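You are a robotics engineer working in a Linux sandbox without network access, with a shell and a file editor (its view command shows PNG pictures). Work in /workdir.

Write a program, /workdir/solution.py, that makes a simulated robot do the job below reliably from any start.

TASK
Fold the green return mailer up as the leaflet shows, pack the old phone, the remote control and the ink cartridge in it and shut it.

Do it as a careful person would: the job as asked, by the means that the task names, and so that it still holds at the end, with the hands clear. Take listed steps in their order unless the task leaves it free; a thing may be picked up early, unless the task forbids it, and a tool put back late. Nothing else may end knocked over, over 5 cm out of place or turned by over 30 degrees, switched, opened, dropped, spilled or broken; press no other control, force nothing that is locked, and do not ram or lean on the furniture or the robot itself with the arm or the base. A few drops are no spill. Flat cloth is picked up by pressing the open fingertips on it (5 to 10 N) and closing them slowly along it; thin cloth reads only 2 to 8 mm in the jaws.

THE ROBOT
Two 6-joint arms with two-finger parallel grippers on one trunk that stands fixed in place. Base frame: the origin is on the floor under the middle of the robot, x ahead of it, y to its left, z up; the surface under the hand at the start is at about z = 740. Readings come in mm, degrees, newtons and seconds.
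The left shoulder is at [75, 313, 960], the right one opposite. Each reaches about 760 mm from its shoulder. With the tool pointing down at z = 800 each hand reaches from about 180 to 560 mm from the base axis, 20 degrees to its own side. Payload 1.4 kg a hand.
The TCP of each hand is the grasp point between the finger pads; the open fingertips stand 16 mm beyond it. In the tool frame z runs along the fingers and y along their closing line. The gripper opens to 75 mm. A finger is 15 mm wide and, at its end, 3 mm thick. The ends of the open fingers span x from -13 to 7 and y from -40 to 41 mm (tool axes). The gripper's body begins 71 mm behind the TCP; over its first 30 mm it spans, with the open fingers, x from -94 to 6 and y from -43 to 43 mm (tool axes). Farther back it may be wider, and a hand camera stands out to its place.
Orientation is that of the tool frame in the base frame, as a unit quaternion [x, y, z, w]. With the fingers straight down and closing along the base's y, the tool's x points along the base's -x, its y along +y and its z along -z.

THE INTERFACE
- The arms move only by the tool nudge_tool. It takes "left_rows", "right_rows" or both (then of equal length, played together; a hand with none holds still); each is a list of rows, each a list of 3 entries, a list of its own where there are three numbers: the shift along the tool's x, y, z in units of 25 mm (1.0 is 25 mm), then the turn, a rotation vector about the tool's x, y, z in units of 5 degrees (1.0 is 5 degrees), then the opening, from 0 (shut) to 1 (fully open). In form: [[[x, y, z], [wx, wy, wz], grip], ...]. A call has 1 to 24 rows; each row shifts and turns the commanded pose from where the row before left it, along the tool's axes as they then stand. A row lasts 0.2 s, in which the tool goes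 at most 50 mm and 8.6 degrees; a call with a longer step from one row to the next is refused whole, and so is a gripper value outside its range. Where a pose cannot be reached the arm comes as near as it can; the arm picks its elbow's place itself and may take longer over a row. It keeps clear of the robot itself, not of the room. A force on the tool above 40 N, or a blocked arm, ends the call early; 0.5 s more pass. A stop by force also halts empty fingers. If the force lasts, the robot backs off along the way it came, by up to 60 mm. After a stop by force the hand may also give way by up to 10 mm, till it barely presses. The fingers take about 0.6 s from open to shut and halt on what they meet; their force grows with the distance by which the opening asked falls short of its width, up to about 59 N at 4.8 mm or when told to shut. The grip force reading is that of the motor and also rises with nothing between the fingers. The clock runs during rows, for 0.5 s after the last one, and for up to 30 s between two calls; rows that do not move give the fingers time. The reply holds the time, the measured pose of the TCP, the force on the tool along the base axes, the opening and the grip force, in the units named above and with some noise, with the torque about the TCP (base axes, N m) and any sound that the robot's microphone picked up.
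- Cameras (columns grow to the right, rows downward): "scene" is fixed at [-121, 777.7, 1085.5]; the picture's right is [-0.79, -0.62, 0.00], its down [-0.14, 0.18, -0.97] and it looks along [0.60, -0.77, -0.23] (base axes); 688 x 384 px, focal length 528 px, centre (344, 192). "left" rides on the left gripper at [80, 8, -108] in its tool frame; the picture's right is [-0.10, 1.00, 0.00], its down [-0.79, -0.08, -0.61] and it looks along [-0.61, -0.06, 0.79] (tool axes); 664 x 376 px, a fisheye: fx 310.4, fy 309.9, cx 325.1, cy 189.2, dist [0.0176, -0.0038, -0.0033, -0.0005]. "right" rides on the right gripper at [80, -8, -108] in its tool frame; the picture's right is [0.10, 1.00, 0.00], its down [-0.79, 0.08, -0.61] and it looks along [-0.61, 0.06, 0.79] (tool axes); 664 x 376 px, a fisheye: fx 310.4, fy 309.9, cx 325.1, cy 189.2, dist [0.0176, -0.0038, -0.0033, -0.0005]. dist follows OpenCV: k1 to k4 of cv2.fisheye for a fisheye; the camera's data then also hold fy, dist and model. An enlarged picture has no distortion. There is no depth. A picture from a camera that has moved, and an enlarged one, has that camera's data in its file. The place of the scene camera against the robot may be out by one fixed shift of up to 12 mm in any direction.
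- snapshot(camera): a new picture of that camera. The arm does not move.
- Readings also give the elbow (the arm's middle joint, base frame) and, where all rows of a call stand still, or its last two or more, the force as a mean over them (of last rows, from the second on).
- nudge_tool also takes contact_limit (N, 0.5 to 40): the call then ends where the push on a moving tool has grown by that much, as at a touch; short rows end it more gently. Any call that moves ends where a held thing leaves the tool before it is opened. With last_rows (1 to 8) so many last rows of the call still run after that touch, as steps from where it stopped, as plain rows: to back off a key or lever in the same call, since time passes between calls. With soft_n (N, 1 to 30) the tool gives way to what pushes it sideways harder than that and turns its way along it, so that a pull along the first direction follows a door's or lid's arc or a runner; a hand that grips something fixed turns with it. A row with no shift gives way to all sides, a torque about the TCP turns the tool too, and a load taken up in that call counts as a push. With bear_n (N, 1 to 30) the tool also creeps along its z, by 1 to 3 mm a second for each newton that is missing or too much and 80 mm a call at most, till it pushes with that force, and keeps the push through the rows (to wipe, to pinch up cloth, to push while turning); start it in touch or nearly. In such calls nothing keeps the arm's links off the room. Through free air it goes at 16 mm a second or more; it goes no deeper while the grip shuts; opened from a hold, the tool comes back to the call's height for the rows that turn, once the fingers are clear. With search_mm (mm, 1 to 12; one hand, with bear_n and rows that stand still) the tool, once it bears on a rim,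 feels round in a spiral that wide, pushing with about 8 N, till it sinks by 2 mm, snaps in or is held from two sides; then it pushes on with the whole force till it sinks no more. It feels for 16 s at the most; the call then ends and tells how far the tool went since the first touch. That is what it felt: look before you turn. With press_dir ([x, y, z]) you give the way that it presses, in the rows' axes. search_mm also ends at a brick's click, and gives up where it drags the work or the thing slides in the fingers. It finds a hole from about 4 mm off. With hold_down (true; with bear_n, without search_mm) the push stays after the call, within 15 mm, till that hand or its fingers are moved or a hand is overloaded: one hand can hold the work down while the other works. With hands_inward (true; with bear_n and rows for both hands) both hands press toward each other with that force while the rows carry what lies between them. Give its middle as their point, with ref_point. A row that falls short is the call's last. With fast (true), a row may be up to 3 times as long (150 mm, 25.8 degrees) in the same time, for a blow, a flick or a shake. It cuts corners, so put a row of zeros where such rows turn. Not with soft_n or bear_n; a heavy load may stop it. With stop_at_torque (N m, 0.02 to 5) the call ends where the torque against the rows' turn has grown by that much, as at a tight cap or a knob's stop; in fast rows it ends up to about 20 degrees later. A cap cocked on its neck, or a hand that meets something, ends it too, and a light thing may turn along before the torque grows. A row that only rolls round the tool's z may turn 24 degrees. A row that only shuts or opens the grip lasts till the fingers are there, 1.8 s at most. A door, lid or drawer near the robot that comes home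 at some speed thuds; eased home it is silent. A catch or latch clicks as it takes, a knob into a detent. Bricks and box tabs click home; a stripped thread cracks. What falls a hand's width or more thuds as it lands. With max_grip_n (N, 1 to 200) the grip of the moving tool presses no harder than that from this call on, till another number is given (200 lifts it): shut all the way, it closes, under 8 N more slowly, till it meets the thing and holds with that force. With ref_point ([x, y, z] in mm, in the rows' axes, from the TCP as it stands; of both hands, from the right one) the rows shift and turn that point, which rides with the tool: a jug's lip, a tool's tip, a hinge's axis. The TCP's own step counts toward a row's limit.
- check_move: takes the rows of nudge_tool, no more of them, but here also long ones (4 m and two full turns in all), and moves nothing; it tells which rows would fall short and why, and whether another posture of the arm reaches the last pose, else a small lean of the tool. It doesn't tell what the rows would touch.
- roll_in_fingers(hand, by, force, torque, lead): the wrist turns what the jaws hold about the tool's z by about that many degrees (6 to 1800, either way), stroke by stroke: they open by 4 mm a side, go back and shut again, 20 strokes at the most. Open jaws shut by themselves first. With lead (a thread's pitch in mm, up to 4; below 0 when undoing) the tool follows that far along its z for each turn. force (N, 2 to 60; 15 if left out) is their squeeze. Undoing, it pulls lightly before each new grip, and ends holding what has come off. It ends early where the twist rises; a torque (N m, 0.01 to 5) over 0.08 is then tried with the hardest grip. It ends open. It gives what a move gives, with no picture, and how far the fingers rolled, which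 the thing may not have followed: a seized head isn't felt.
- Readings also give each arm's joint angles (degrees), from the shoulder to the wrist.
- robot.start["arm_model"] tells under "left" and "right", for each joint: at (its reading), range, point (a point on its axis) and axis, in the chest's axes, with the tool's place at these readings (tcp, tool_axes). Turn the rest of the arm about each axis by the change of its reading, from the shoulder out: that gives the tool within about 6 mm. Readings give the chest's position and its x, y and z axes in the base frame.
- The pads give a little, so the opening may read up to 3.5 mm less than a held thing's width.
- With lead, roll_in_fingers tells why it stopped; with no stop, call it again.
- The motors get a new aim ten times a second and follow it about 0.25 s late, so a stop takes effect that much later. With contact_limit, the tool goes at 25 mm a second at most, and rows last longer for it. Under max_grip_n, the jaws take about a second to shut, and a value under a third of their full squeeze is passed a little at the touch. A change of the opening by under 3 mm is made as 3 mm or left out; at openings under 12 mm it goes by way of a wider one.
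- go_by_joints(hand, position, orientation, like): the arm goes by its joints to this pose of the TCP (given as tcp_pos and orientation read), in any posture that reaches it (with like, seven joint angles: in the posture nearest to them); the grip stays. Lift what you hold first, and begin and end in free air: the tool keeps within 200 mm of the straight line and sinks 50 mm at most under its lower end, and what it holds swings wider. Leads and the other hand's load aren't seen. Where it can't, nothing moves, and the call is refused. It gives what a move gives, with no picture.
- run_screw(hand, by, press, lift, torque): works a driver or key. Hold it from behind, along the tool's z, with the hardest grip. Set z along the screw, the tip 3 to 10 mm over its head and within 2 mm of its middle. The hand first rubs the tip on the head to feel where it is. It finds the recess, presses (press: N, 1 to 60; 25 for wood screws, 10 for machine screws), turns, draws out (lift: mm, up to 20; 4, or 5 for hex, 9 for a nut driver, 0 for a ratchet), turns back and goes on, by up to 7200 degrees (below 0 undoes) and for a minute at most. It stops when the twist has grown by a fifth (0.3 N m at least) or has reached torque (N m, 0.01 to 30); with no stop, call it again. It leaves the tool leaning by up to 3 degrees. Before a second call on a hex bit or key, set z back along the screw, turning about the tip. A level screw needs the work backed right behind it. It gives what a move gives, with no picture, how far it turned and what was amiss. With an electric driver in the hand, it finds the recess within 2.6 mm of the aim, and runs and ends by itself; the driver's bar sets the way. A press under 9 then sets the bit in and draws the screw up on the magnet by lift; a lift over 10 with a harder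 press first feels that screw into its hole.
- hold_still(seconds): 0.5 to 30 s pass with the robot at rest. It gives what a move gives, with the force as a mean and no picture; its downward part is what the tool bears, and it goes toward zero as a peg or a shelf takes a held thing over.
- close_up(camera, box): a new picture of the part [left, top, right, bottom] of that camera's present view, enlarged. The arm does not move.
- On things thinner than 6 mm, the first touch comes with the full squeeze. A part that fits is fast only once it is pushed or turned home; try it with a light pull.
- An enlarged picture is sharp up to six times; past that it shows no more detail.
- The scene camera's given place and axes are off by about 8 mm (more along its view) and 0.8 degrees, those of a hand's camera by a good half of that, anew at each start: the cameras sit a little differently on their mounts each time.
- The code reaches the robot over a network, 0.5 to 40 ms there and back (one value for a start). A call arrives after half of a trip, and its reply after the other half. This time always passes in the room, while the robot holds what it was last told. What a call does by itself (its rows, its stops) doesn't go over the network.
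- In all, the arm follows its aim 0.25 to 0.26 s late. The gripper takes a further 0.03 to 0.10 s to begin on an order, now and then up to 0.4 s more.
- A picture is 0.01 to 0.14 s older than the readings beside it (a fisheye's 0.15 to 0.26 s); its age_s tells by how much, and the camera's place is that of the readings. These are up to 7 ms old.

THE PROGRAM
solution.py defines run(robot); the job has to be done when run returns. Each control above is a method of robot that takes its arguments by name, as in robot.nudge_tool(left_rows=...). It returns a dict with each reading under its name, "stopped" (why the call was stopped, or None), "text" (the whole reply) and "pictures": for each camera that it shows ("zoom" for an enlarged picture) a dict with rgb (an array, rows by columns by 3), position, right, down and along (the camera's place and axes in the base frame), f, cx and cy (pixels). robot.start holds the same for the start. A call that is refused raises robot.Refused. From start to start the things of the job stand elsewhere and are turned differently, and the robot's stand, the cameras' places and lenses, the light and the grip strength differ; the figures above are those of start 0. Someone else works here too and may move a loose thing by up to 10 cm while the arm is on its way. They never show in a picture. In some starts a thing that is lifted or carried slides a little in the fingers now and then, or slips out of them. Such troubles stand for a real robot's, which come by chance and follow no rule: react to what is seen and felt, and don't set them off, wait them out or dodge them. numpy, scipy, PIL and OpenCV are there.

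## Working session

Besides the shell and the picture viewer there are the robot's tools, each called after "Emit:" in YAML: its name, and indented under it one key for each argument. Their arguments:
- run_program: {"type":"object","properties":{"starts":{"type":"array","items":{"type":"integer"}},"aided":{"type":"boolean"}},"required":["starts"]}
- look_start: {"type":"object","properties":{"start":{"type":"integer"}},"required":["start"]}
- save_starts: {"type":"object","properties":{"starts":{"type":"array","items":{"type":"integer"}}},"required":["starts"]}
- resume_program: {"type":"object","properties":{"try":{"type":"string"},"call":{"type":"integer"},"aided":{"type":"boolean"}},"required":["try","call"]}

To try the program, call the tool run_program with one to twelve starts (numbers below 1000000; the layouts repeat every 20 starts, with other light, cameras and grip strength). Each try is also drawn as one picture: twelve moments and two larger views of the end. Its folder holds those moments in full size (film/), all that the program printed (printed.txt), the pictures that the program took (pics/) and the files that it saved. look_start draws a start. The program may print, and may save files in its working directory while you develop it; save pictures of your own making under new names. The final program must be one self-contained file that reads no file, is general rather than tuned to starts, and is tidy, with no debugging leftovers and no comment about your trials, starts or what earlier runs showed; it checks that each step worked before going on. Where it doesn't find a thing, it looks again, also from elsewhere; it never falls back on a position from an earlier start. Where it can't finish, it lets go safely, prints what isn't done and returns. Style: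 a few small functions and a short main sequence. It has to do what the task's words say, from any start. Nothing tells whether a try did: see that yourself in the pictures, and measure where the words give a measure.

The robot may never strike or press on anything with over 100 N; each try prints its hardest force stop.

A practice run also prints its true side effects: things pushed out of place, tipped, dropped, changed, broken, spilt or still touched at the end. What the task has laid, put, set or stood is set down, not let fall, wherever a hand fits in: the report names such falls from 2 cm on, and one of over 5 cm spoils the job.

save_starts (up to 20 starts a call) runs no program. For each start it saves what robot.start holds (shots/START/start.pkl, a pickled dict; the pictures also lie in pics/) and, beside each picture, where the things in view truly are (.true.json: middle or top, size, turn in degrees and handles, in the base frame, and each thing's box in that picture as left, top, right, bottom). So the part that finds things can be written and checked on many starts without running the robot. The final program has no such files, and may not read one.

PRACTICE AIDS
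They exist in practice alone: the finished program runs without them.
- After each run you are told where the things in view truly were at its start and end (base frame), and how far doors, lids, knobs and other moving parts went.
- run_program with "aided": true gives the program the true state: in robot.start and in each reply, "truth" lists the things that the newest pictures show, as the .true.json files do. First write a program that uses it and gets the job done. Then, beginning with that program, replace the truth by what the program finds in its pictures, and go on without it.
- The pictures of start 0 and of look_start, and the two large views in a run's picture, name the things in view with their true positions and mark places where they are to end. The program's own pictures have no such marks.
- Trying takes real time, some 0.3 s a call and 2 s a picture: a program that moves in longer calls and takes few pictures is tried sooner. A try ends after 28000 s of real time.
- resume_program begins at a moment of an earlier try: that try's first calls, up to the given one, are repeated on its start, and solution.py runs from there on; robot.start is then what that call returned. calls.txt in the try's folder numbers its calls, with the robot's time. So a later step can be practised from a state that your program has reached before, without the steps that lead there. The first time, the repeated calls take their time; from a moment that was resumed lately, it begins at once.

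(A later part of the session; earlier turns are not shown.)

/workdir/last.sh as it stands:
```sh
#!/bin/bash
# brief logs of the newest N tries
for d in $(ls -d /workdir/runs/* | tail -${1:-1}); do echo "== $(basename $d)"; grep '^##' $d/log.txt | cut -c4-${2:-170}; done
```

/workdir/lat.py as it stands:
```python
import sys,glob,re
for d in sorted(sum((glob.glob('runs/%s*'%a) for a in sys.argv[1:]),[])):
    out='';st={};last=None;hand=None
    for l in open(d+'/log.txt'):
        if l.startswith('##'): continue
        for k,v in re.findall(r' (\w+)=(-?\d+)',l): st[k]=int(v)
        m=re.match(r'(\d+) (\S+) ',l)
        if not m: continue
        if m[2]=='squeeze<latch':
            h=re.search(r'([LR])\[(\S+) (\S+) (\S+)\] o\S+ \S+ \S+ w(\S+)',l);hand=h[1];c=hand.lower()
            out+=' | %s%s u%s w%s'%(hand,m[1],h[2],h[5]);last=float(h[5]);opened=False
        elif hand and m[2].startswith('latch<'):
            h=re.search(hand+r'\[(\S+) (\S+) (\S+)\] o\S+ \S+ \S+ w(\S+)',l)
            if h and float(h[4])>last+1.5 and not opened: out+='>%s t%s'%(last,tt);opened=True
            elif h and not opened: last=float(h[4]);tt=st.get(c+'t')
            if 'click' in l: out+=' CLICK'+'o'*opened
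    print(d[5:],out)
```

Emit:
run_program:
  starts: [112,100,101,103,106,108,109,110,114,117]
  aided: true

```text
start 112: the program ran to its end; ended at 180 s after 314 calls; force stops 0; side effects: none; picture: runs/084_start112/film.png
truly, at the start (base frame, mm): green return mailer middle [249.0, 7.0, 741.0], turned -91.0 degrees; old phone middle [491.0, -282.0, 748.0], turned 36.0 degrees; green return mailer inside top [253.0, 7.0, 743.0], turned -91.0 degrees; remote control middle [571.0, 182.0, 748.0], turned -111.0 degrees; ink cartridge middle [495.0, 278.0, 748.0], turned 58.0 degrees; green return mailer right back ear middle [338.0, -114.0, 741.0], turned to 0.0 degrees (shut 90.0, open 0.0); green return mailer right outer wall middle [246.0, -128.0, 741.0], turned to -0.0 degrees (shut 90.0, open 0.0); green return mailer right wall top middle [245.0, -167.0, 741.0], turned to 0.0 degrees (shut 90.0, open 0.0); green return mailer back wall middle [342.0, 6.0, 741.0], turned to -0.0 degrees (shut 90.0, open 0.0); green return mailer right lid wing middle [430.0, -110.0, 741.0], turned to 0.0 degrees (shut 90.0, open 0.0); green return mailer right inner wall middle [245.0, -207.0, 741.0], turned to 0.0 degrees (shut 90.0, open 0.0); green return mailer lid middle [433.0, 4.0, 741.0], turned to -0.0 degrees (shut 90.0, open 0.0); green return mailer right front ear middle [155.0, -111.0, 741.0], turned to -0.0 degrees (shut 90.0, open 0.0); green return mailer front wall middle [156.0, 9.0, 741.0], turned to -0.0 degrees (shut 90.0, open 0.0); green return mailer left back ear middle [342.0, 126.0, 741.0], turned to 0.0 degrees (shut 90.0, open 0.0); green return mailer tuck flap middle [521.0, 3.0, 741.0], turned to -0.0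 degrees (shut 90.0, open 0.0)
truly, at the end (base frame, mm): green return mailer middle [329.0, 22.0, 742.0], turned -114.0 degrees; old phone middle [491.0, -282.0, 748.0], turned 36.0 degrees; green return mailer inside top [333.0, 20.0, 743.0], turned -114.0 degrees; remote control middle [571.0, 182.0, 748.0], turned -111.0 degrees; ink cartridge middle [495.0, 278.0, 748.0], turned 58.0 degrees; green return mailer right inner wall middle [242.0, -174.0, 742.0], turned to -0.0 degrees (shut 90.0, open 0.0); green return mailer right wall top middle [258.0, -138.0, 742.0], turned to 0.3 degrees (shut 90.0, open 0.0); green return mailer right back ear middle [364.0, -125.0, 742.0], turned to 0.0 degrees (shut 90.0, open 0.0); green return mailer left front ear middle [294.0, 169.0, 742.0], turned to 0.0 degrees (shut 90.0, open 0.0); green return mailer left inner wall middle [416.0, 217.0, 742.0], turned to -0.0 degrees (shut 90.0, open 0.0); green return mailer left wall top middle [400.0, 181.0, 742.0], turned to 0.2 degrees (shut 90.0, open 0.0); green return mailer right outer wall middle [274.0, -102.0, 742.0], turned to -0.0 degrees (shut 90.0, open 0.0); green return mailer left outer wall middle [384.0, 145.0, 742.0], turned to 0.0 degrees (shut 90.0, open 0.0); green return mailer right lid wing middle [451.0, -158.0, 742.0], turned to 0.0 degrees (shut 90.0, open 0.0); green return mailer right front ear middle [196.0, -51.0, 742.0], turned to 0.0 degrees (shut 90.0, open 0.0); green return mailer front wall middle [244.0, 59.0, 742.0], turned to -0.0 degrees (shut 90.0, open 0.0)
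truly, parts that move: green return mailer right back ear turns from 90 (shut) to 0 (open) degrees: 0 at the start, 0 to 0 on the way, 0 at the end; green return mailer right outer wall turns from 90 (shut) to 0 (open) degrees: -0 at the start, -0 to -0 on the way, -0 at the end; green return mailer right wall top turns from 90 (shut) to 0 (open) degrees: 0 at the start, 0 to 0.3 on the way, 0.3 at the end; green return mailer back wall turns from 90 (shut) to 0 (open) degrees: -0 at the start, -0 to -0 on the way, 0 at the end; green return mailer right lid wing turns from 90 (shut) to 0 (open) degrees: 0 at the start, 0 to 0 on the way, 0 at the end; green return mailer right inner wall turns from 90 (shut) to 0 (open) degrees: 0 at the start, 0 to 0 on the way, -0 at the end; green return mailer lid turns from 90 (shut) to 0 (open) degrees: -0 at the start, -0 to -0 on the way, 0 at the end; green return mailer right front ear turns from 90 (shut) to 0 (open) degrees: -0 at the start, -0 to -0 on the way, 0 at the end

start 100: the program ran to its end; ended at 1328 s after 1371 calls; force stops 0; side effects: none; picture: runs/084_start100/film.png
truly, at the start (base frame, mm): green return mailer middle [399.0, 29.0, 741.0], turned -89.0 degrees; old phone middle [619.0, -201.0, 748.0], turned 136.0 degrees; green return mailer inside top [403.0, 29.0, 743.0], turned -89.0 degrees; remote control middle [452.0, 342.0, 748.0], turned -117.0 degrees; ink cartridge middle [598.0, 289.0, 748.0], turned -86.0 degrees; green return mailer right front ear middle [310.0, -93.0, 741.0], turned to -0.0 degrees (shut 90.0, open 0.0); green return mailer right outer wall middle [402.0, -106.0, 741.0], turned to -0.0 degrees (shut 90.0, open 0.0); green return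 mailer right wall top middle [403.0, -146.0, 741.0], turned to 0.0 degrees (shut 90.0, open 0.0); green return mailer front wall middle [306.0, 27.0, 741.0], turned to -0.0 degrees (shut 90.0, open 0.0); green return mailer right inner wall middle [404.0, -185.0, 741.0], turned to 0.0 degrees (shut 90.0, open 0.0); green return mailer right back ear middle [493.0, -89.0, 741.0], turned to 0.0 degrees (shut 90.0, open 0.0); green return mailer back wall middle [492.0, 31.0, 741.0], turned to -0.0 degrees (shut 90.0, open 0.0); green return mailer left front ear middle [305.0, 147.0, 741.0], turned to -0.0 degrees (shut 90.0, open 0.0); green return mailer left outer wall middle [396.0, 164.0, 741.0], turned to -0.0 degrees (shut 90.0, open 0.0); green return mailer right lid wing middle [585.0, -81.0, 741.0], turned to 0.0 degrees (shut 90.0, open 0.0); bottle cap middle [578.0, 572.0, 734.0], turned -94.0 degrees
truly, at the end (base frame, mm): green return mailer right wall top middle [353.0, -136.0, 815.0], turned to 89.6 degrees (shut 90.0, open 0.0); green return mailer left wall top middle [338.0, 54.0, 815.0], turned to 87.9 degrees (shut 90.0, open 0.0); green return mailer right outer wall middle [353.0, -139.0, 778.0], turned to 89.6 degrees (shut 90.0, open 0.0); green return mailer left outer wall middle [338.0, 57.0, 778.0], turned to 89.6 degrees (shut 90.0, open 0.0); green return mailer right inner wall middle [353.0, -132.0, 779.0], turned to 89.9 degrees (shut 90.0, open 0.0); green return mailer left lid wing middle [341.0, 45.0, 785.0], turned to 92.8 degrees (shut 90.0, open 0.0); green return mailer left inner wall middle [339.0, 50.0, 779.0], turned to 91.5 degrees (shut 90.0, open 0.0); green return mailer lid middle [346.0, -41.0, 812.0], turned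 to 91.4 degrees (shut 90.0, open 0.0); green return mailer front wall middle [289.0, -45.0, 778.0], turned to 89.3 degrees (shut 90.0, open 0.0)
truly, parts that move: green return mailer right front ear turns from 90 (shut) to 0 (open) degrees: -0 at the start, -7.4 to 150.2 on the way, 89.5 at the end; green return mailer right outer wall turns from 90 (shut) to 0 (open) degrees: -0 at the start, -0.1 to 90.4 on the way, 89.6 at the end; green return mailer right wall top turns from 90 (shut) to 0 (open) degrees: 0 at the start, -0.6 to 90.7 on the way, 89.6 at the end; green return mailer front wall turns from 90 (shut) to 0 (open) degrees: -0 at the start, -0 to 138.7 on the way, 89.3 at the end; green return mailer right inner wall turns from 90 (shut) to 0 (open) degrees: 0 at the start, -0.1 to 138.9 on the way, 89.9 at the end; green return mailer right back ear turns from 90 (shut) to 0 (open) degrees: 0 at the start, -0.1 to 155.6 on the way, 89.5 at the end; green return mailer back wall turns from 90 (shut) to 0 (open) degrees: -0 at the start, -0.1 to 91.1 on the way, 91 at the end; green return mailer left front ear turns from 90 (shut) to 0 (open) degrees: -0 at the start, -7.4 to 150.3 on the way, 89.5 at the end

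start 101: the program ran to its end; ended at 1320 s after 1378 calls; force stops 0; side effects: none; picture: runs/084_start101/film.png
truly, at the start (base frame, mm): green return mailer middle [392.0, 81.0, 741.0], turned -103.0 degrees; old phone middle [602.0, -239.0, 748.0], turned -180.0 degrees; green return mailer inside top [396.0, 80.0, 743.0], turned -103.0 degrees; remote control middle [671.0, 296.0, 748.0], turned -8.0 degrees; ink cartridge middle [573.0, 279.0, 748.0], turned -143.0 degrees; green return mailer right wall top middle [353.0, -90.0, 741.0], turned to 0.0 degrees (shut 90.0, open 0.0); green return mailer right inner wall middle [345.0, -128.0, 741.0], turned to 0.0 degrees (shut 90.0, open 0.0); green return mailer right outer wall middle [362.0, -51.0, 741.0], turned to -0.0 degrees (shut 90.0, open 0.0); green return mailer right front ear middle [276.0, -16.0, 741.0], turned to -0.0 degrees (shut 90.0, open 0.0); green return mailer right back ear middle [455.0, -57.0, 741.0], turned to 0.0 degrees (shut 90.0, open 0.0); green return mailer left front ear middle [329.0, 218.0, 741.0], turned to -0.0 degrees (shut 90.0, open 0.0); green return mailer front wall middle [301.0, 101.0, 741.0], turned to -0.0 degrees (shut 90.0, open 0.0); green return mailer left outer wall middle [422.0, 212.0, 741.0], turned to -0.0 degrees (shut 90.0, open 0.0); green return mailer left wall top middle [430.0, 251.0, 741.0], turned to 0.0 degrees (shut 90.0, open 0.0); green return mailer left inner wall middle [439.0, 289.0, 741.0], turned to 0.0 degrees (shut 90.0, open 0.0); green return mailer back wall middle [483.0, 60.0, 741.0], turned to -0.0 degrees (shut 90.0, open 0.0)
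truly, at the end (base frame, mm): green return mailer left wall top middle [354.0, 55.0, 815.0], turned to 89.2 degrees (shut 90.0, open 0.0); green return mailer right wall top middle [360.0, -136.0, 815.0], turned to 90.2 degrees (shut 90.0, open 0.0); green return mailer left outer wall middle [354.0, 58.0, 778.0], turned to 89.6 degrees (shut 90.0, open 0.0); green return mailer left lid wing middle [356.0, 46.0, 785.0], turned to 90.4 degrees (shut 90.0, open 0.0); green return mailer left inner wall middle [354.0, 51.0, 779.0], turned to 90.2 degrees (shut 90.0, open 0.0); green return mailer right outer wall middle [360.0, -139.0, 778.0], turned to 89.6 degrees (shut 90.0, open 0.0); green return mailer right inner wall middle [360.0, -132.0, 779.0], turned to 89.2 degrees (shut 90.0, open 0.0); green return mailer lid middle [357.0, -40.0, 812.0], turned to 91.4 degrees (shut 90.0, open 0.0); green return mailer front wall middle [300.0, -42.0, 778.0], turned to 89.3 degrees (shut 90.0, open 0.0)
truly, parts that move: green return mailer right wall top turns from 90 (shut) to 0 (open) degrees: 0 at the start, -0.5 to 91.1 on the way, 90.2 at the end; green return mailer right inner wall turns from 90 (shut) to 0 (open) degrees: 0 at the start, 0 to 141.2 on the way, 89.2 at the end; green return mailer right outer wall turns from 90 (shut) to 0 (open) degrees: -0 at the start, -0.1 to 90.4 on the way, 89.6 at the end; green return mailer right front ear turns from 90 (shut) to 0 (open) degrees: -0 at the start, -5.3 to 150.7 on the way, 89.5 at the end; green return mailer right back ear turns from 90 (shut) to 0 (open) degrees: 0 at the start, -0.1 to 155.2 on the way, 89.5 at the end; green return mailer left front ear turns from 90 (shut) to 0 (open) degrees: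 -0 at the start, -5.3 to 150.7 on the way, 89.5 at the end; green return mailer front wall turns from 90 (shut) to 0 (open) degrees: -0 at the start, -0 to 137.6 on the way, 89.3 at the end; green return mailer left outer wall turns from 90 (shut) to 0 (open) degrees: -0 at the start, -0.2 to 90.4 on the way, 89.6 at the end

start 103: the program ran to its end; ended at 1321 s after 1357 calls; force stops 0; side effects: none; picture: runs/084_start103/film.png
truly, at the start (base frame, mm): green return mailer middle [330.0, 10.0, 741.0], turned -81.0 degrees; old phone middle [653.0, -357.0, 748.0], turned -98.0 degrees; green return mailer inside top [334.0, 10.0, 743.0], turned -81.0 degrees; remote control middle [652.0, 151.0, 748.0], turned -155.0 degrees; ink cartridge middle [517.0, 244.0, 748.0], turned 69.0 degrees; green return mailer left outer wall middle [308.0, 143.0, 741.0], turned to -0.0 degrees (shut 90.0, open 0.0); green return mailer left wall top middle [301.0, 182.0, 741.0], turned to 0.0 degrees (shut 90.0, open 0.0); green return mailer left back ear middle [401.0, 143.0, 741.0], turned to 0.0 degrees (shut 90.0, open 0.0); green return mailer left front ear middle [220.0, 114.0, 741.0], turned to -0.0 degrees (shut 90.0, open 0.0); green return mailer left inner wall middle [295.0, 221.0, 741.0], turned to 0.0 degrees (shut 90.0, open 0.0); green return mailer back wall middle [422.0, 25.0, 741.0], turned to -0.0 degrees (shut 90.0, open 0.0); green return mailer front wall middle [238.0, -5.0, 741.0], turned to -0.0 degrees (shut 90.0, open 0.0); green return mailer right outer wall middle [351.0, -123.0, 741.0], turned to -0.0 degrees (shut 90.0, open 0.0); green return mailer right wall top middle [358.0, -163.0, 741.0], turned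 to 0.0 degrees (shut 90.0, open 0.0); green return mailer right front ear middle [259.0, -124.0, 741.0], turned to -0.0 degrees (shut 90.0, open 0.0); green return mailer right inner wall middle [364.0, -201.0, 741.0], turned to 0.0 degrees (shut 90.0, open 0.0)
truly, at the end (base frame, mm): green return mailer left wall top middle [363.0, 66.0, 815.0], turned to 87.5 degrees (shut 90.0, open 0.0); green return mailer right wall top middle [377.0, -124.0, 814.0], turned to 90.5 degrees (shut 90.0, open 0.0); green return mailer left outer wall middle [363.0, 70.0, 778.0], turned to 89.6 degrees (shut 90.0, open 0.0); green return mailer right outer wall middle [377.0, -127.0, 778.0], turned to 89.6 degrees (shut 90.0, open 0.0); green return mailer left inner wall middle [364.0, 62.0, 779.0], turned to 92.0 degrees (shut 90.0, open 0.0); green return mailer right lid wing middle [378.0, -115.0, 785.0], turned to 91.9 degrees (shut 90.0, open 0.0); green return mailer right inner wall middle [376.0, -120.0, 779.0], turned to 88.9 degrees (shut 90.0, open 0.0); green return mailer lid middle [370.0, -29.0, 812.0], turned to 91.4 degrees (shut 90.0, open 0.0); green return mailer front wall middle [313.0, -33.0, 778.0], turned to 89.3 degrees (shut 90.0, open 0.0); bottle cap middle [578.0, 472.0, 734.0], turned -94.0 degrees
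truly, parts that move: green return mailer left outer wall turns from 90 (shut) to 0 (open) degrees: -0 at the start, -0.1 to 90.4 on the way, 89.6 at the end; green return mailer left wall top turns from 90 (shut) to 0 (open) degrees: 0 at the start, -0.6 to 90.4 on the way, 87.5 at the end; green return mailer left back ear turns from 90 (shut) to 0 (open) degrees: 0 at the start, 0 to 152.9 on the way, 89.5 at the end; green return mailer left front ear turns from 90 (shut) to 0 (open) degrees: -0 at the start, -8.1 to 150.1 on the way, 89.5 at the end; green return mailer left inner wall turns from 90 (shut) to 0 (open) degrees: 0 at the start, -0.1 to 136.4 on the way, 92 at the end; green return mailer back wall turns from 90 (shut) to 0 (open) degrees: -0 at the start, -0.1 to 91.1 on the way, 91 at the end; green return mailer front wall turns from 90 (shut) to 0 (open) degrees: -0 at the start, -0 to 139.1 on the way, 89.3 at the end; green return mailer right outer wall turns from 90 (shut) to 0 (open) degrees: -0 at the start, -0.1 to 90.4 on the way, 89.6 at the end

start 106: the program ran to its end; ended at 1393 s after 1411 calls; force stops 1, the hardest at 40 N; side effects: none; picture: runs/084_start106/film.png
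truly, at the start (base frame, mm): green return mailer middle [313.0, 6.0, 741.0], turned -61.0 degrees; old phone middle [629.0, -238.0, 748.0], turned 159.0 degrees; green return mailer inside top [317.0, 8.0, 743.0], turned -61.0 degrees; remote control middle [650.0, 249.0, 748.0], turned -158.0 degrees; ink cartridge middle [526.0, 288.0, 748.0], turned -43.0 degrees; green return mailer right front ear middle [291.0, -144.0, 741.0], turned to -0.0 degrees (shut 90.0, open 0.0); green return mailer right outer wall middle [378.0, -113.0, 741.0], turned to -0.0 degrees (shut 90.0, open 0.0); green return mailer right wall top middle [397.0, -148.0, 741.0], turned to 0.0 degrees (shut 90.0, open 0.0); green return mailer front wall middle [232.0, -39.0, 741.0], turned to -0.0 degrees (shut 90.0, open 0.0); green return mailer right inner wall middle [416.0, -182.0, 741.0], turned to 0.0 degrees (shut 90.0, open 0.0); green return mailer right back ear middle [451.0, -56.0, 741.0], turned to 0.0 degrees (shut 90.0, open 0.0); green return mailer back wall middle [395.0, 50.0, 741.0], turned to -0.0 degrees (shut 90.0, open 0.0); green return mailer left back ear middle [336.0, 155.0, 741.0], turned to 0.0 degrees (shut 90.0, open 0.0); green return mailer left outer wall middle [248.0, 124.0, 741.0], turned to -0.0 degrees (shut 90.0, open 0.0); green return mailer left wall top middle [229.0, 159.0, 741.0], turned to 0.0 degrees (shut 90.0, open 0.0); green return mailer left inner wall middle [210.0, 193.0, 741.0], turned to 0.0 degrees (shut 90.0, open 0.0)
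truly, at the end (base frame, mm): green return mailer left wall top middle [349.0, 67.0, 815.0], turned to 88.2 degrees (shut 90.0, open 0.0); green return mailer right wall top middle [373.0, -122.0, 815.0], turned to 88.9 degrees (shut 90.0, open 0.0); green return mailer left outer wall middle [349.0, 70.0, 778.0], turned to 89.6 degrees (shut 90.0, open 0.0); green return mailer right outer wall middle [373.0, -125.0, 778.0], turned to 89.6 degrees (shut 90.0, open 0.0); green return mailer left lid wing middle [352.0, 58.0, 785.0], turned to 91.9 degrees (shut 90.0, open 0.0); green return mailer right inner wall middle [372.0, -118.0, 779.0], turned to 90.5 degrees (shut 90.0, open 0.0); green return mailer left inner wall middle [350.0, 63.0, 779.0], turned to 91.2 degrees (shut 90.0, open 0.0); green return mailer lid middle [361.0, -27.0, 812.0], turned to 91.4 degrees (shut 90.0, open 0.0); green return mailer front wall middle [305.0, -34.0, 778.0], turned to 89.3 degrees (shut 90.0, open 0.0)
truly, parts that move: green return mailer right front ear turns from 90 (shut) to 0 (open) degrees: -0 at the start, -9.9 to 150.3 on the way, 89.5 at the end; green return mailer right outer wall turns from 90 (shut) to 0 (open) degrees: -0 at the start, -0.1 to 90.4 on the way, 89.6 at the end; green return mailer right wall top turns from 90 (shut) to 0 (open) degrees: 0 at the start, -0.5 to 90.5 on the way, 88.9 at the end; green return mailer front wall turns from 90 (shut) to 0 (open) degrees: -0 at the start, -0 to 140 on the way, 89.3 at the end; green return mailer right inner wall turns from 90 (shut) to 0 (open) degrees: 0 at the start, -0.1 to 138.6 on the way, 90.5 at the end; green return mailer right back ear turns from 90 (shut) to 0 (open) degrees: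 0 at the start, -0.1 to 152.7 on the way, 89.5 at the end; green return mailer back wall turns from 90 (shut) to 0 (open) degrees: -0 at the start, -0.1 to 91.3 on the way, 91 at the end; green return mailer left back ear turns from 90 (shut) to 0 (open) degrees: 0 at the start, 0 to 156.9 on the way, 89.5 at the end

start 108: the program ran to its end; ended at 1174 s after 1294 calls; force stops 0; side effects: none; picture: runs/084_start108/film.png
truly, at the start (base frame, mm): green return mailer middle [300.0, -52.0, 741.0], turned -96.0 degrees; old phone middle [430.0, -414.0, 748.0], turned -105.0 degrees; green return mailer inside top [304.0, -53.0, 743.0], turned -96.0 degrees; remote control middle [564.0, 163.0, 748.0], turned -142.0 degrees; ink cartridge middle [450.0, 211.0, 748.0], turned -149.0 degrees; green return mailer right back ear middle [378.0, -182.0, 741.0], turned to 0.0 degrees (shut 90.0, open 0.0); green return mailer right outer wall middle [286.0, -187.0, 741.0], turned to -0.0 degrees (shut 90.0, open 0.0); green return mailer right wall top middle [281.0, -226.0, 741.0], turned to 0.0 degrees (shut 90.0, open 0.0); green return mailer back wall middle [393.0, -62.0, 741.0], turned to -0.0 degrees (shut 90.0, open 0.0); green return mailer right lid wing middle [471.0, -185.0, 741.0], turned to 0.0 degrees (shut 90.0, open 0.0); green return mailer right inner wall middle [277.0, -265.0, 741.0], turned to 0.0 degrees (shut 90.0, open 0.0); green return mailer lid middle [483.0, -72.0, 741.0], turned to -0.0 degrees (shut 90.0, open 0.0); green return mailer right front ear middle [196.0, -162.0, 741.0], turned to -0.0 degrees (shut 90.0, open 0.0); bottle cap middle [528.0, 547.0, 734.0], turned -4.0 degrees; green return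 mailer front wall middle [208.0, -43.0, 741.0], turned to -0.0 degrees (shut 90.0, open 0.0); bottle cap middle [528.0, 422.0, 734.0], turned -94.0 degrees
truly, at the end (base frame, mm): green return mailer middle [369.0, -29.0, 741.0], turned -90.0 degrees; remote control middle [382.0, -41.0, 783.0], turned 179.0 degrees; ink cartridge middle [381.0, -40.0, 767.0], turned 180.0 degrees; green return mailer left lid wing middle [427.0, 85.0, 869.0], turned to -0.1 degrees (shut 90.0, open 0.0); green return mailer right lid wing middle [427.0, -144.0, 869.0], turned to 0.5 degrees (shut 90.0, open 0.0); green return mailer left wall top middle [370.0, 66.0, 815.0], turned to 89.9 degrees (shut 90.0, open 0.0); green return mailer right wall top middle [369.0, -124.0, 815.0], turned to 88.9 degrees (shut 90.0, open 0.0); green return mailer left outer wall middle [370.0, 69.0, 778.0], turned to 89.6 degrees (shut 90.0, open 0.0); green return mailer right outer wall middle [369.0, -128.0, 778.0], turned to 89.6 degrees (shut 90.0, open 0.0); green return mailer left inner wall middle [370.0, 62.0, 779.0], turned to 89.5 degrees (shut 90.0, open 0.0); green return mailer right inner wall middle [369.0, -121.0, 779.0], turned to 90.5 degrees (shut 90.0, open 0.0); green return mailer tuck flap middle [428.0, -29.0, 957.0], turned to 0.7 degrees (shut 90.0, open 0.0); green return mailer lid middle [427.0, -29.0, 869.0], turned to -0.9 degrees (shut 90.0, open 0.0); green return mailer front wall middle [313.0, -29.0, 778.0], turned to 90.3 degrees (shut 90.0, open 0.0); green return mailer back wall middle [426.0, -29.0, 778.0], turned to 89.8 degrees (shut 90.0, open 0.0); bottle cap middle [528.0, 422.0, 734.0], turned -94.0 degrees
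truly, parts that move: green return mailer right back ear turns from 90 (shut) to 0 (open) degrees: 0 at the start, -0.1 to 152.3 on the way, 89.5 at the end; green return mailer right outer wall turns from 90 (shut) to 0 (open) degrees: -0 at the start, -0.2 to 90.4 on the way, 89.6 at the end; green return mailer right wall top turns from 90 (shut) to 0 (open) degrees: 0 at the start, -0.5 to 91.3 on the way, 88.9 at the end; green return mailer back wall turns from 90 (shut) to 0 (open) degrees: -0 at the start, -0.1 to 91 on the way, 89.8 at the end; green return mailer right lid wing turns from 90 (shut) to 0 (open) degrees: 0 at the start, 0 to 0.8 on the way, 0.5 at the end; green return mailer right inner wall turns from 90 (shut) to 0 (open) degrees: 0 at the start, -0.1 to 135.4 on the way, 90.5 at the end; green return mailer lid turns from 90 (shut) to 0 (open) degrees: -0 at the start, -1.6 to 0.1 on the way, -0.9 at the end; green return mailer right front ear turns from 90 (shut) to 0 (open) degrees: -0 at the start, -6.3 to 150.3 on the way, 89.5 at the end

start 109: the program ran to its end; ended at 1276 s after 1350 calls; force stops 0; side effects: none; picture: runs/084_start109/film.png
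truly, at the start (base frame, mm): green return mailer middle [310.0, 79.0, 741.0], turned -105.0 degrees; old phone middle [497.0, -174.0, 748.0], turned 57.0 degrees; green return mailer inside top [314.0, 78.0, 743.0], turned -105.0 degrees; remote control middle [530.0, 267.0, 748.0], turned -145.0 degrees; ink cartridge middle [656.0, 276.0, 748.0], turned -36.0 degrees; green return mailer right outer wall middle [274.0, -52.0, 741.0], turned to -0.0 degrees (shut 90.0, open 0.0); green return mailer left inner wall middle [367.0, 285.0, 741.0], turned to 0.0 degrees (shut 90.0, open 0.0); green return mailer right wall top middle [264.0, -90.0, 741.0], turned to 0.0 degrees (shut 90.0, open 0.0); green return mailer left wall top middle [357.0, 247.0, 741.0], turned to 0.0 degrees (shut 90.0, open 0.0); green return mailer right front ear middle [190.0, -13.0, 741.0], turned to -0.0 degrees (shut 90.0, open 0.0); green return mailer right back ear middle [367.0, -62.0, 741.0], turned to 0.0 degrees (shut 90.0, open 0.0); green return mailer right inner wall middle [253.0, -128.0, 741.0], turned to 0.0 degrees (shut 90.0, open 0.0); green return mailer left outer wall middle [346.0, 209.0, 741.0], turned to -0.0 degrees (shut 90.0, open 0.0); green return mailer front wall middle [221.0, 103.0, 741.0], turned to -0.0 degrees (shut 90.0, open 0.0); green return mailer left front ear middle [254.0, 219.0, 741.0], turned to -0.0 degrees (shut 90.0, open 0.0); green return mailer back wall middle [400.0, 54.0, 741.0], turned to -0.0 degrees (shut 90.0, open 0.0)
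truly, at the end (base frame, mm): green return mailer left wall top middle [358.0, 59.0, 815.0], turned to 88.8 degrees (shut 90.0, open 0.0); green return mailer right wall top middle [376.0, -130.0, 815.0], turned to 89.3 degrees (shut 90.0, open 0.0); green return mailer left outer wall middle [358.0, 63.0, 778.0], turned to 89.6 degrees (shut 90.0, open 0.0); green return mailer left lid wing middle [361.0, 50.0, 785.0], turned to 93.2 degrees (shut 90.0, open 0.0); green return mailer left inner wall middle [359.0, 55.0, 779.0], turned to 90.7 degrees (shut 90.0, open 0.0); green return mailer right outer wall middle [377.0, -134.0, 778.0], turned to 89.6 degrees (shut 90.0, open 0.0); green return mailer right inner wall middle [376.0, -126.0, 779.0], turned to 90.2 degrees (shut 90.0, open 0.0); green return mailer lid middle [368.0, -35.0, 812.0], turned to 91.4 degrees (shut 90.0, open 0.0); green return mailer front wall middle [311.0, -41.0, 778.0], turned to 89.3 degrees (shut 90.0, open 0.0); green return mailer back wall middle [423.0, -30.0, 778.0], turned to 91.0 degrees (shut 90.0, open 0.0)
truly, parts that move: green return mailer right outer wall turns from 90 (shut) to 0 (open) degrees: -0 at the start, -0.1 to 90.4 on the way, 89.6 at the end; green return mailer left inner wall turns from 90 (shut) to 0 (open) degrees: 0 at the start, -0.1 to 135.5 on the way, 90.7 at the end; green return mailer right wall top turns from 90 (shut) to 0 (open) degrees: 0 at the start, -0.5 to 91 on the way, 89.3 at the end; green return mailer left wall top turns from 90 (shut) to 0 (open) degrees: 0 at the start, -0.4 to 91.9 on the way, 88.8 at the end; green return mailer right front ear turns from 90 (shut) to 0 (open) degrees: -0 at the start, -6.1 to 150.9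 on the way, 89.5 at the end; green return mailer right back ear turns from 90 (shut) to 0 (open) degrees: 0 at the start, -0.1 to 152 on the way, 89.5 at the end; green return mailer right inner wall turns from 90 (shut) to 0 (open) degrees: 0 at the start, -0.1 to 137.9 on the way, 90.2 at the end; green return mailer left outer wall turns from 90 (shut) to 0 (open) degrees: -0 at the start, -0.2 to 90.3 on the way, 89.6 at the end

start 110: the program ran to its end; ended at 1332 s after 1364 calls; force stops 0; side effects: none; picture: runs/084_start110/film.png
truly, at the start (base frame, mm): green return mailer middle [329.0, -31.0, 741.0], turned -107.0 degrees; old phone middle [501.0, -300.0, 748.0], turned 172.0 degrees; green return mailer inside top [332.0, -32.0, 743.0], turned -107.0 degrees; remote control middle [564.0, 98.0, 748.0], turned 65.0 degrees; ink cartridge middle [600.0, 306.0, 748.0], turned -106.0 degrees; green return mailer right outer wall middle [289.0, -160.0, 741.0], turned to -0.0 degrees (shut 90.0, open 0.0); green return mailer right wall top middle [277.0, -198.0, 741.0], turned to 0.0 degrees (shut 90.0, open 0.0); green return mailer right back ear middle [381.0, -173.0, 741.0], turned to 0.0 degrees (shut 90.0, open 0.0); green return mailer right inner wall middle [266.0, -235.0, 741.0], turned to 0.0 degrees (shut 90.0, open 0.0); green return mailer right front ear middle [206.0, -119.0, 741.0], turned to -0.0 degrees (shut 90.0, open 0.0); green return mailer left front ear middle [276.0, 111.0, 741.0], turned to -0.0 degrees (shut 90.0, open 0.0); green return mailer left wall top middle [380.0, 136.0, 741.0], turned to 0.0 degrees (shut 90.0, open 0.0); green return mailer left outer wall middle [368.0, 98.0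, 741.0], turned to -0.0 degrees (shut 90.0, open 0.0); green return mailer left inner wall middle [391.0, 174.0, 741.0], turned to 0.0 degrees (shut 90.0, open 0.0); green return mailer back wall middle [418.0, -58.0, 741.0], turned to -0.0 degrees (shut 90.0, open 0.0); green return mailer front wall middle [240.0, -4.0, 741.0], turned to -0.0 degrees (shut 90.0, open 0.0)
truly, at the end (base frame, mm): green return mailer right wall top middle [365.0, -132.0, 815.0], turned to 88.1 degrees (shut 90.0, open 0.0); green return mailer left wall top middle [347.0, 58.0, 815.0], turned to 87.3 degrees (shut 90.0, open 0.0); green return mailer left outer wall middle [346.0, 61.0, 778.0], turned to 89.6 degrees (shut 90.0, open 0.0); green return mailer right outer wall middle [365.0, -135.0, 778.0], turned to 89.6 degrees (shut 90.0, open 0.0); green return mailer left lid wing middle [350.0, 48.0, 785.0], turned to 92.9 degrees (shut 90.0, open 0.0); green return mailer left inner wall middle [347.0, 54.0, 779.0], turned to 92.1 degrees (shut 90.0, open 0.0); green return mailer right inner wall middle [364.0, -128.0, 779.0], turned to 91.3 degrees (shut 90.0, open 0.0); green return mailer lid middle [356.0, -37.0, 812.0], turned to 91.4 degrees (shut 90.0, open 0.0); green return mailer front wall middle [299.0, -43.0, 778.0], turned to 89.3 degrees (shut 90.0, open 0.0)
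truly, parts that move: green return mailer right outer wall turns from 90 (shut) to 0 (open) degrees: -0 at the start, -0.1 to 90.4 on the way, 89.6 at the end; green return mailer right wall top turns from 90 (shut) to 0 (open) degrees: 0 at the start, -0.6 to 91.1 on the way, 88.1 at the end; green return mailer right back ear turns from 90 (shut) to 0 (open) degrees: 0 at the start, -0.1 to 152.1 on the way, 89.5 at the end; green return mailer right inner wall turns from 90 (shut) to 0 (open) degrees: 0 at the start, 0 to 135.2 on the way, 91.3 at the end; green return mailer right front ear turns from 90 (shut) to 0 (open) degrees: -0 at the start, -5.3 to 150.7 on the way, 89.5 at the end; green return mailer left front ear turns from 90 (shut) to 0 (open) degrees: -0 at the start, -5.3 to 150.3 on the way, 89.5 at the end; green return mailer left wall top turns from 90 (shut) to 0 (open) degrees: 0 at the start, -0.6 to 89.5 on the way, 87.3 at the end; green return mailer left outer wall turns from 90 (shut) to 0 (open) degrees: -0 at the start, -0.1 to 90.4 on the way, 89.6 at the end

start 114: the program ran to its end; ended at 188 s after 344 calls; force stops 0; side effects: none; picture: runs/084_start114/film.png
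truly, at the start (base frame, mm): green return mailer middle [347.0, -88.0, 741.0], turned -109.0 degrees; old phone middle [657.0, -249.0, 748.0], turned -16.0 degrees; green return mailer inside top [351.0, -89.0, 743.0], turned -109.0 degrees; remote control middle [639.0, 39.0, 748.0], turned 158.0 degrees; ink cartridge middle [544.0, 209.0, 748.0], turned 110.0 degrees; green return mailer right outer wall middle [302.0, -215.0, 741.0], turned to -0.0 degrees (shut 90.0, open 0.0); green return mailer left front ear middle [301.0, 56.0, 741.0], turned to -0.0 degrees (shut 90.0, open 0.0); green return mailer right front ear middle [221.0, -170.0, 741.0], turned to -0.0 degrees (shut 90.0, open 0.0); green return mailer front wall middle [260.0, -57.0, 741.0], turned to -0.0 degrees (shut 90.0, open 0.0); green return mailer right wall top middle [289.0, -253.0, 741.0], turned to 0.0 degrees (shut 90.0, open 0.0); green return mailer right back ear middle [394.0, -232.0, 741.0], turned to 0.0 degrees (shut 90.0, open 0.0); green return mailer back wall middle [435.0, -119.0, 741.0], turned to -0.0 degrees (shut 90.0, open 0.0); green return mailer right inner wall middle [276.0, -290.0, 741.0], turned to 0.0 degrees (shut 90.0, open 0.0); green return mailer left outer wall middle [392.0, 40.0, 741.0], turned to -0.0 degrees (shut 90.0, open 0.0); green return mailer left wall top middle [406.0, 77.0, 741.0], turned to 0.0 degrees (shut 90.0, open 0.0); green return mailer left inner wall middle [419.0, 114.0, 741.0], turned to 0.0 degrees (shut 90.0, open 0.0)
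truly, at the end (base frame, mm): green return mailer middle [335.0, -11.0, 742.0], turned -114.0 degrees; old phone middle [657.0, -249.0, 748.0], turned -16.0 degrees; green return mailer inside top [339.0, -13.0, 743.0], turned -114.0 degrees; remote control middle [639.0, 39.0, 748.0], turned 158.0 degrees; ink cartridge middle [544.0, 209.0, 748.0], turned 110.0 degrees; green return mailer right inner wall middle [249.0, -207.0, 742.0], turned to -0.0 degrees (shut 90.0, open 0.0); green return mailer right wall top middle [265.0, -172.0, 742.0], turned to 0.3 degrees (shut 90.0, open 0.0); green return mailer left front ear middle [299.0, 135.0, 742.0], turned to 0.0 degrees (shut 90.0, open 0.0); green return mailer left inner wall middle [421.0, 185.0, 742.0], turned to -0.0 degrees (shut 90.0, open 0.0); green return mailer right back ear middle [371.0, -158.0, 742.0], turned to 0.0 degrees (shut 90.0, open 0.0); green return mailer left wall top middle [405.0, 149.0, 742.0], turned to 0.3 degrees (shut 90.0, open 0.0); green return mailer right outer wall middle [281.0, -135.0, 742.0], turned to -0.0 degrees (shut 90.0, open 0.0); green return mailer left outer wall middle [389.0, 112.0, 742.0], turned to 0.0 degrees (shut 90.0, open 0.0); green return mailer right lid wing middle [458.0, -190.0, 742.0], turned to 0.0 degrees (shut 90.0, open 0.0); green return mailer right front ear middle [203.0, -85.0, 742.0], turned to 0.0 degrees (shut 90.0, open 0.0); green return mailer front wall middle [250.0, 26.0, 742.0], turned to 0.0 degrees (shut 90.0, open 0.0)
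truly, parts that move: green return mailer right outer wall turns from 90 (shut) to 0 (open) degrees: -0 at the start, -0 to -0 on the way, -0 at the end; green return mailer left front ear turns from 90 (shut) to 0 (open) degrees: -0 at the start, -0 to -0 on the way, 0 at the end; green return mailer right front ear turns from 90 (shut) to 0 (open) degrees: -0 at the start, -0 to -0 on the way, 0 at the end; green return mailer front wall turns from 90 (shut) to 0 (open) degrees: -0 at the start, -0 to -0 on the way, 0 at the end; green return mailer right wall top turns from 90 (shut) to 0 (open) degrees: 0 at the start, 0 to 0.3 on the way, 0.3 at the end; green return mailer right back ear turns from 90 (shut) to 0 (open) degrees: 0 at the start, 0 to 0 on the way, 0 at the end; green return mailer back wall turns from 90 (shut) to 0 (open) degrees: -0 at the start, -0 to -0 on the way, -0 at the end; green return mailer right inner wall turns from 90 (shut) to 0 (open) degrees: 0 at the start, 0 to 0 on the way, -0 at the end

start 117: the program ran to its end; ended at 1315 s after 1329 calls; force stops 0; side effects: none; picture: runs/084_start117/film.png
truly, at the start (base frame, mm): green return mailer middle [305.0, 78.0, 741.0], turned -102.0 degrees; old phone middle [526.0, -250.0, 748.0], turned 83.0 degrees; green return mailer inside top [309.0, 77.0, 743.0], turned -102.0 degrees; remote control middle [490.0, 285.0, 748.0], turned 169.0 degrees; ink cartridge middle [583.0, 250.0, 748.0], turned 71.0 degrees; green return mailer right outer wall middle [276.0, -54.0, 741.0], turned to -0.0 degrees (shut 90.0, open 0.0); green return mailer right wall top middle [267.0, -92.0, 741.0], turned to 0.0 degrees (shut 90.0, open 0.0); green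 return mailer right front ear middle [190.0, -19.0, 741.0], turned to -0.0 degrees (shut 90.0, open 0.0); green return mailer right inner wall middle [259.0, -131.0, 741.0], turned to 0.0 degrees (shut 90.0, open 0.0); green return mailer right back ear middle [369.0, -59.0, 741.0], turned to 0.0 degrees (shut 90.0, open 0.0); green return mailer left wall top middle [343.0, 249.0, 741.0], turned to 0.0 degrees (shut 90.0, open 0.0); green return mailer left outer wall middle [334.0, 210.0, 741.0], turned to -0.0 degrees (shut 90.0, open 0.0); green return mailer front wall middle [215.0, 98.0, 741.0], turned to -0.0 degrees (shut 90.0, open 0.0); green return mailer left inner wall middle [351.0, 287.0, 741.0], turned to 0.0 degrees (shut 90.0, open 0.0); green return mailer left front ear middle [242.0, 215.0, 741.0], turned to -0.0 degrees (shut 90.0, open 0.0); green return mailer back wall middle [396.0, 58.0, 741.0], turned to -0.0 degrees (shut 90.0, open 0.0)
truly, at the end (base frame, mm): green return mailer left wall top middle [348.0, 51.0, 815.0], turned to 88.0 degrees (shut 90.0, open 0.0); green return mailer right wall top middle [362.0, -139.0, 815.0], turned to 88.6 degrees (shut 90.0, open 0.0); green return mailer left outer wall middle [348.0, 54.0, 778.0], turned to 89.6 degrees (shut 90.0, open 0.0); green return mailer right outer wall middle [362.0, -143.0, 778.0], turned to 89.6 degrees (shut 90.0, open 0.0); green return mailer left lid wing middle [350.0, 43.0, 785.0], turned to 90.2 degrees (shut 90.0, open 0.0); green return mailer right inner wall middle [362.0, -135.0, 779.0], turned to 90.9 degrees (shut 90.0, open 0.0); green return mailer left inner wall middle [348.0, 47.0, 779.0], turned to 91.4 degrees (shut 90.0, open 0.0); green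 return mailer lid middle [355.0, -44.0, 812.0], turned to 91.4 degrees (shut 90.0, open 0.0); green return mailer front wall middle [298.0, -49.0, 778.0], turned to 89.3 degrees (shut 90.0, open 0.0)
truly, parts that move: green return mailer right outer wall turns from 90 (shut) to 0 (open) degrees: -0 at the start, -0.1 to 90.4 on the way, 89.6 at the end; green return mailer right wall top turns from 90 (shut) to 0 (open) degrees: 0 at the start, -0.6 to 90.1 on the way, 88.6 at the end; green return mailer right front ear turns from 90 (shut) to 0 (open) degrees: -0 at the start, -9.6 to 150.5 on the way, 89.5 at the end; green return mailer right inner wall turns from 90 (shut) to 0 (open) degrees: 0 at the start, -0.1 to 140.3 on the way, 90.9 at the end; green return mailer right back ear turns from 90 (shut) to 0 (open) degrees: 0 at the start, -0.1 to 154.2 on the way, 89.5 at the end; green return mailer left wall top turns from 90 (shut) to 0 (open) degrees: 0 at the start, -0.5 to 90.9 on the way, 88 at the end; green return mailer left outer wall turns from 90 (shut) to 0 (open) degrees: -0 at the start, -0.1 to 90.3 on the way, 89.6 at the end; green return mailer front wall turns from 90 (shut) to 0 (open) degrees: -0 at the start, -0 to 139.8 on the way, 89.3 at the end
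```

```bash
cd /workdir && ./last.sh 10 400 | grep -a "^==\|END\|FAILED\|SAY\|Error" | cut -c1-200; python3 lat.py 084
```

```text
== 084_start100
END {'rfe': 90, 'ro': 90, 'rt': 90, 'F': 89, 'ri': 90, 'rbe': 90, 'B': 91, 'lfe': 90, 'lo': 90, 'rw': 93, 'li': 92, 'lt': 88, 'lbe': 90, 'lw': 93, 'Lid': 91, 'Tuck': 88}
== 084_start101
END {'rt': 90, 'ri': 89, 'ro': 90, 'rfe': 90, 'rbe': 90, 'lfe': 90, 'F': 89, 'lo': 90, 'lt': 89, 'li': 90, 'B': 91, 'lbe': 90, 'rw': 93, 'lw': 90, 'Lid': 91, 'Tuck': 88}
== 084_start103
SAY packing the ink cartridge: the ink cartridge is not where it was seen
END {'lo': 90, 'lt': 88, 'lbe': 90, 'lfe': 90, 'li': 92, 'B': 91, 'F': 89, 'ro': 90, 'rt': 90, 'rfe': 90, 'ri': 89, 'lw': 90, 'rbe': 90, 'rw': 92, 'Lid': 91, 'Tuck': 88}
== 084_start106
SAY rolling the left side: a move was cut short: stopped in row 1 (left hand): the force on the tool passed its limit at 40 N (the readings are from after the stop)
END {'rfe': 90, 'ro': 90, 'rt': 89, 'F': 89, 'ri': 90, 'rbe': 90, 'B': 91, 'lbe': 90, 'lo': 90, 'lt': 88, 'li': 91, 'lw': 92, 'Lid': 91, 'lfe': 90, 'rw': 93, 'Tuck': 88}
== 084_start108
SAY creasing the left wing: a move was cut short: stopped in row 6 (left hand): the arm was blocked (hand on something outside); the commanded pose is now the measu
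SAY creasing the left wing: a move was cut short: stopped in row 6 (left hand): the arm was blocked; the commanded pose is now the measured one
SAY creasing the left wing: a move was cut short: stopped in row 6 (left hand): the arm was blocked; the commanded pose is now the measured one
SAY creasing the left wing: a move was cut short: stopped in row 6 (left hand): the arm was blocked (hand on something outside); the commanded pose is now the measu
FAILED creasing the left wing [('close', 1599), ('attempt', 792), ('check', 23)]
== 084_start109
END {'ro': 90, 'li': 91, 'rt': 89, 'lt': 89, 'rfe': 90, 'rbe': 90, 'ri': 90, 'lo': 90, 'F': 89, 'lfe': 90, 'B': 91, 'lbe': 90, 'lw': 93, 'Lid': 91, 'rw': 92, 'Tuck': 88}
== 084_start110
END {'ro': 90, 'rt': 88, 'rbe': 90, 'ri': 91, 'rfe': 90, 'lfe': 90, 'lt': 87, 'lo': 90, 'li': 92, 'B': 91, 'F': 89, 'rw': 94, 'lbe': 90, 'Lid': 91, 'lw': 93, 'Tuck': 88}
== 084_start112
SAY folding the front wall: a move was cut short: ["row 7 (row 7: the arm would meet the robot's body; short by 3.0 mm and 0.0 degrees)"]
SAY folding the front wall: a move was cut short: [('left', '1, 2, 3', "row 1: the arm would meet the robot's body; short by 11.0 mm and 2.0 degrees; no clear postu
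SAY folding the front wall: a move was cut short: [('left', '1, 2, 3', "row 1: the arm would meet the robot's body; short by 9.0 mm and 1.0 degrees; no clear postur
SAY folding the front wall: a move was cut short: [('left', '1, 2, 3', "row 1: the arm would meet the robot's body; short by 9.0 mm and 1.0 degrees; no clear postur
FAILED folding the front wall [('crease_flaps', 1108), ('attempt', 792), ('check', 23)]
== 084_start114
SAY folding the front wall: a move was cut short: [('left', '3', "row 3: the arm would meet the robot's body; short by 6.0 mm and 0.0 degrees; no clear posture reac
SAY folding the front wall: a move was cut short: [('left', '1, 2, 3', "row 1: the arm would meet the robot's body; short by 5.0 mm and 1.0 degrees; no clear postur
SAY folding the front wall: a move was cut short: [('left', '2, 3', "row 2: the arm would meet the robot's body; short by 5.0 mm and 0.0 degrees; no clear posture r
SAY folding the front wall: a move was cut short: [('left', '3', "row 3: the arm would meet the robot's body; short by 6.0 mm and 0.0 degrees; no clear posture reac
FAILED folding the front wall [('crease_flaps', 1108), ('attempt', 792), ('check', 23)]
== 084_start117
END {'ro': 90, 'rt': 89, 'rfe': 90, 'ri': 91, 'rbe': 90, 'lt': 88, 'lo': 90, 'F': 89, 'li': 91, 'lfe': 90, 'B': 91, 'lbe': 90, 'lw': 90, 'Lid': 91, 'rw': 91, 'Tuck': 88}
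084_start100  | L674 u9 w8.9 | L675 u9 w8.9>8.5 t69 | L694 u11 w8.5 | L695 u11 w9.2 CLICK>9.2 t80 | R786 u7 w8.5 | R787 u8 w9.2>9.2 t91
084_start101  | L666 u5 w8.6 | L667 u5 w8.6>8.6 t69 | L688 u10 w8.6 | L689 u10 w8.4>8.4 t69 | L709 u11 w8.4 | L710 u11 w9.0 CLICK>9.2 t82 | R795 u6 w8.4 | R797 u6 w9.2>9.2 t90
084_start103  | L630 u7 w8.6 | L632 u8 w9.4 CLICK>9.4 t85 | R716 u7 w8.6 | R717 u7 w9.6>9.6 t83
084_start106  | L698 u4 w8.6 | L699 u4 w9.4>9.4 t70 | L718 u11 w8.6>8.6 t70 | L759 u9 w8.6 | L760 u10 w9.4>9.4 t91 | R848 u4 w8.6 | R850 u5 w9.1 CLICK>9.4 t82
084_start108  | R670 u8 w8.6 | R672 u9 w9.3 CLICK>9.3 t82 | L760 u7 w8.6 | L762 u7 w9.3>9.3 t90
084_start109  | L663 u8 w8.7 | L664 u8 w9.3 CLICK>9.6 t80 | R749 u7 w8.4 | R750 u7 w9.3 CLICK>9.3 t80
084_start110  | R651 u5 w8.7 | R652 u5 w8.7>8.7 t70 | R668 u8 w8.5 | R670 u8 w9.2 CLICK>9.4 t82 | L755 u9 w8.5 | L756 u9 w9.2 CLICK>9.4 t83
084_start112 
084_start114 
084_start117  | L673 u6 w8.4 | L674 u6 w9.1>9.1 t70 | L693 u10 w8.4 | L695 u10 w9.1 CLICK>9.1 t82 | R782 u6 w8.4 | R783 u6 w9.1>9.1 t89
```

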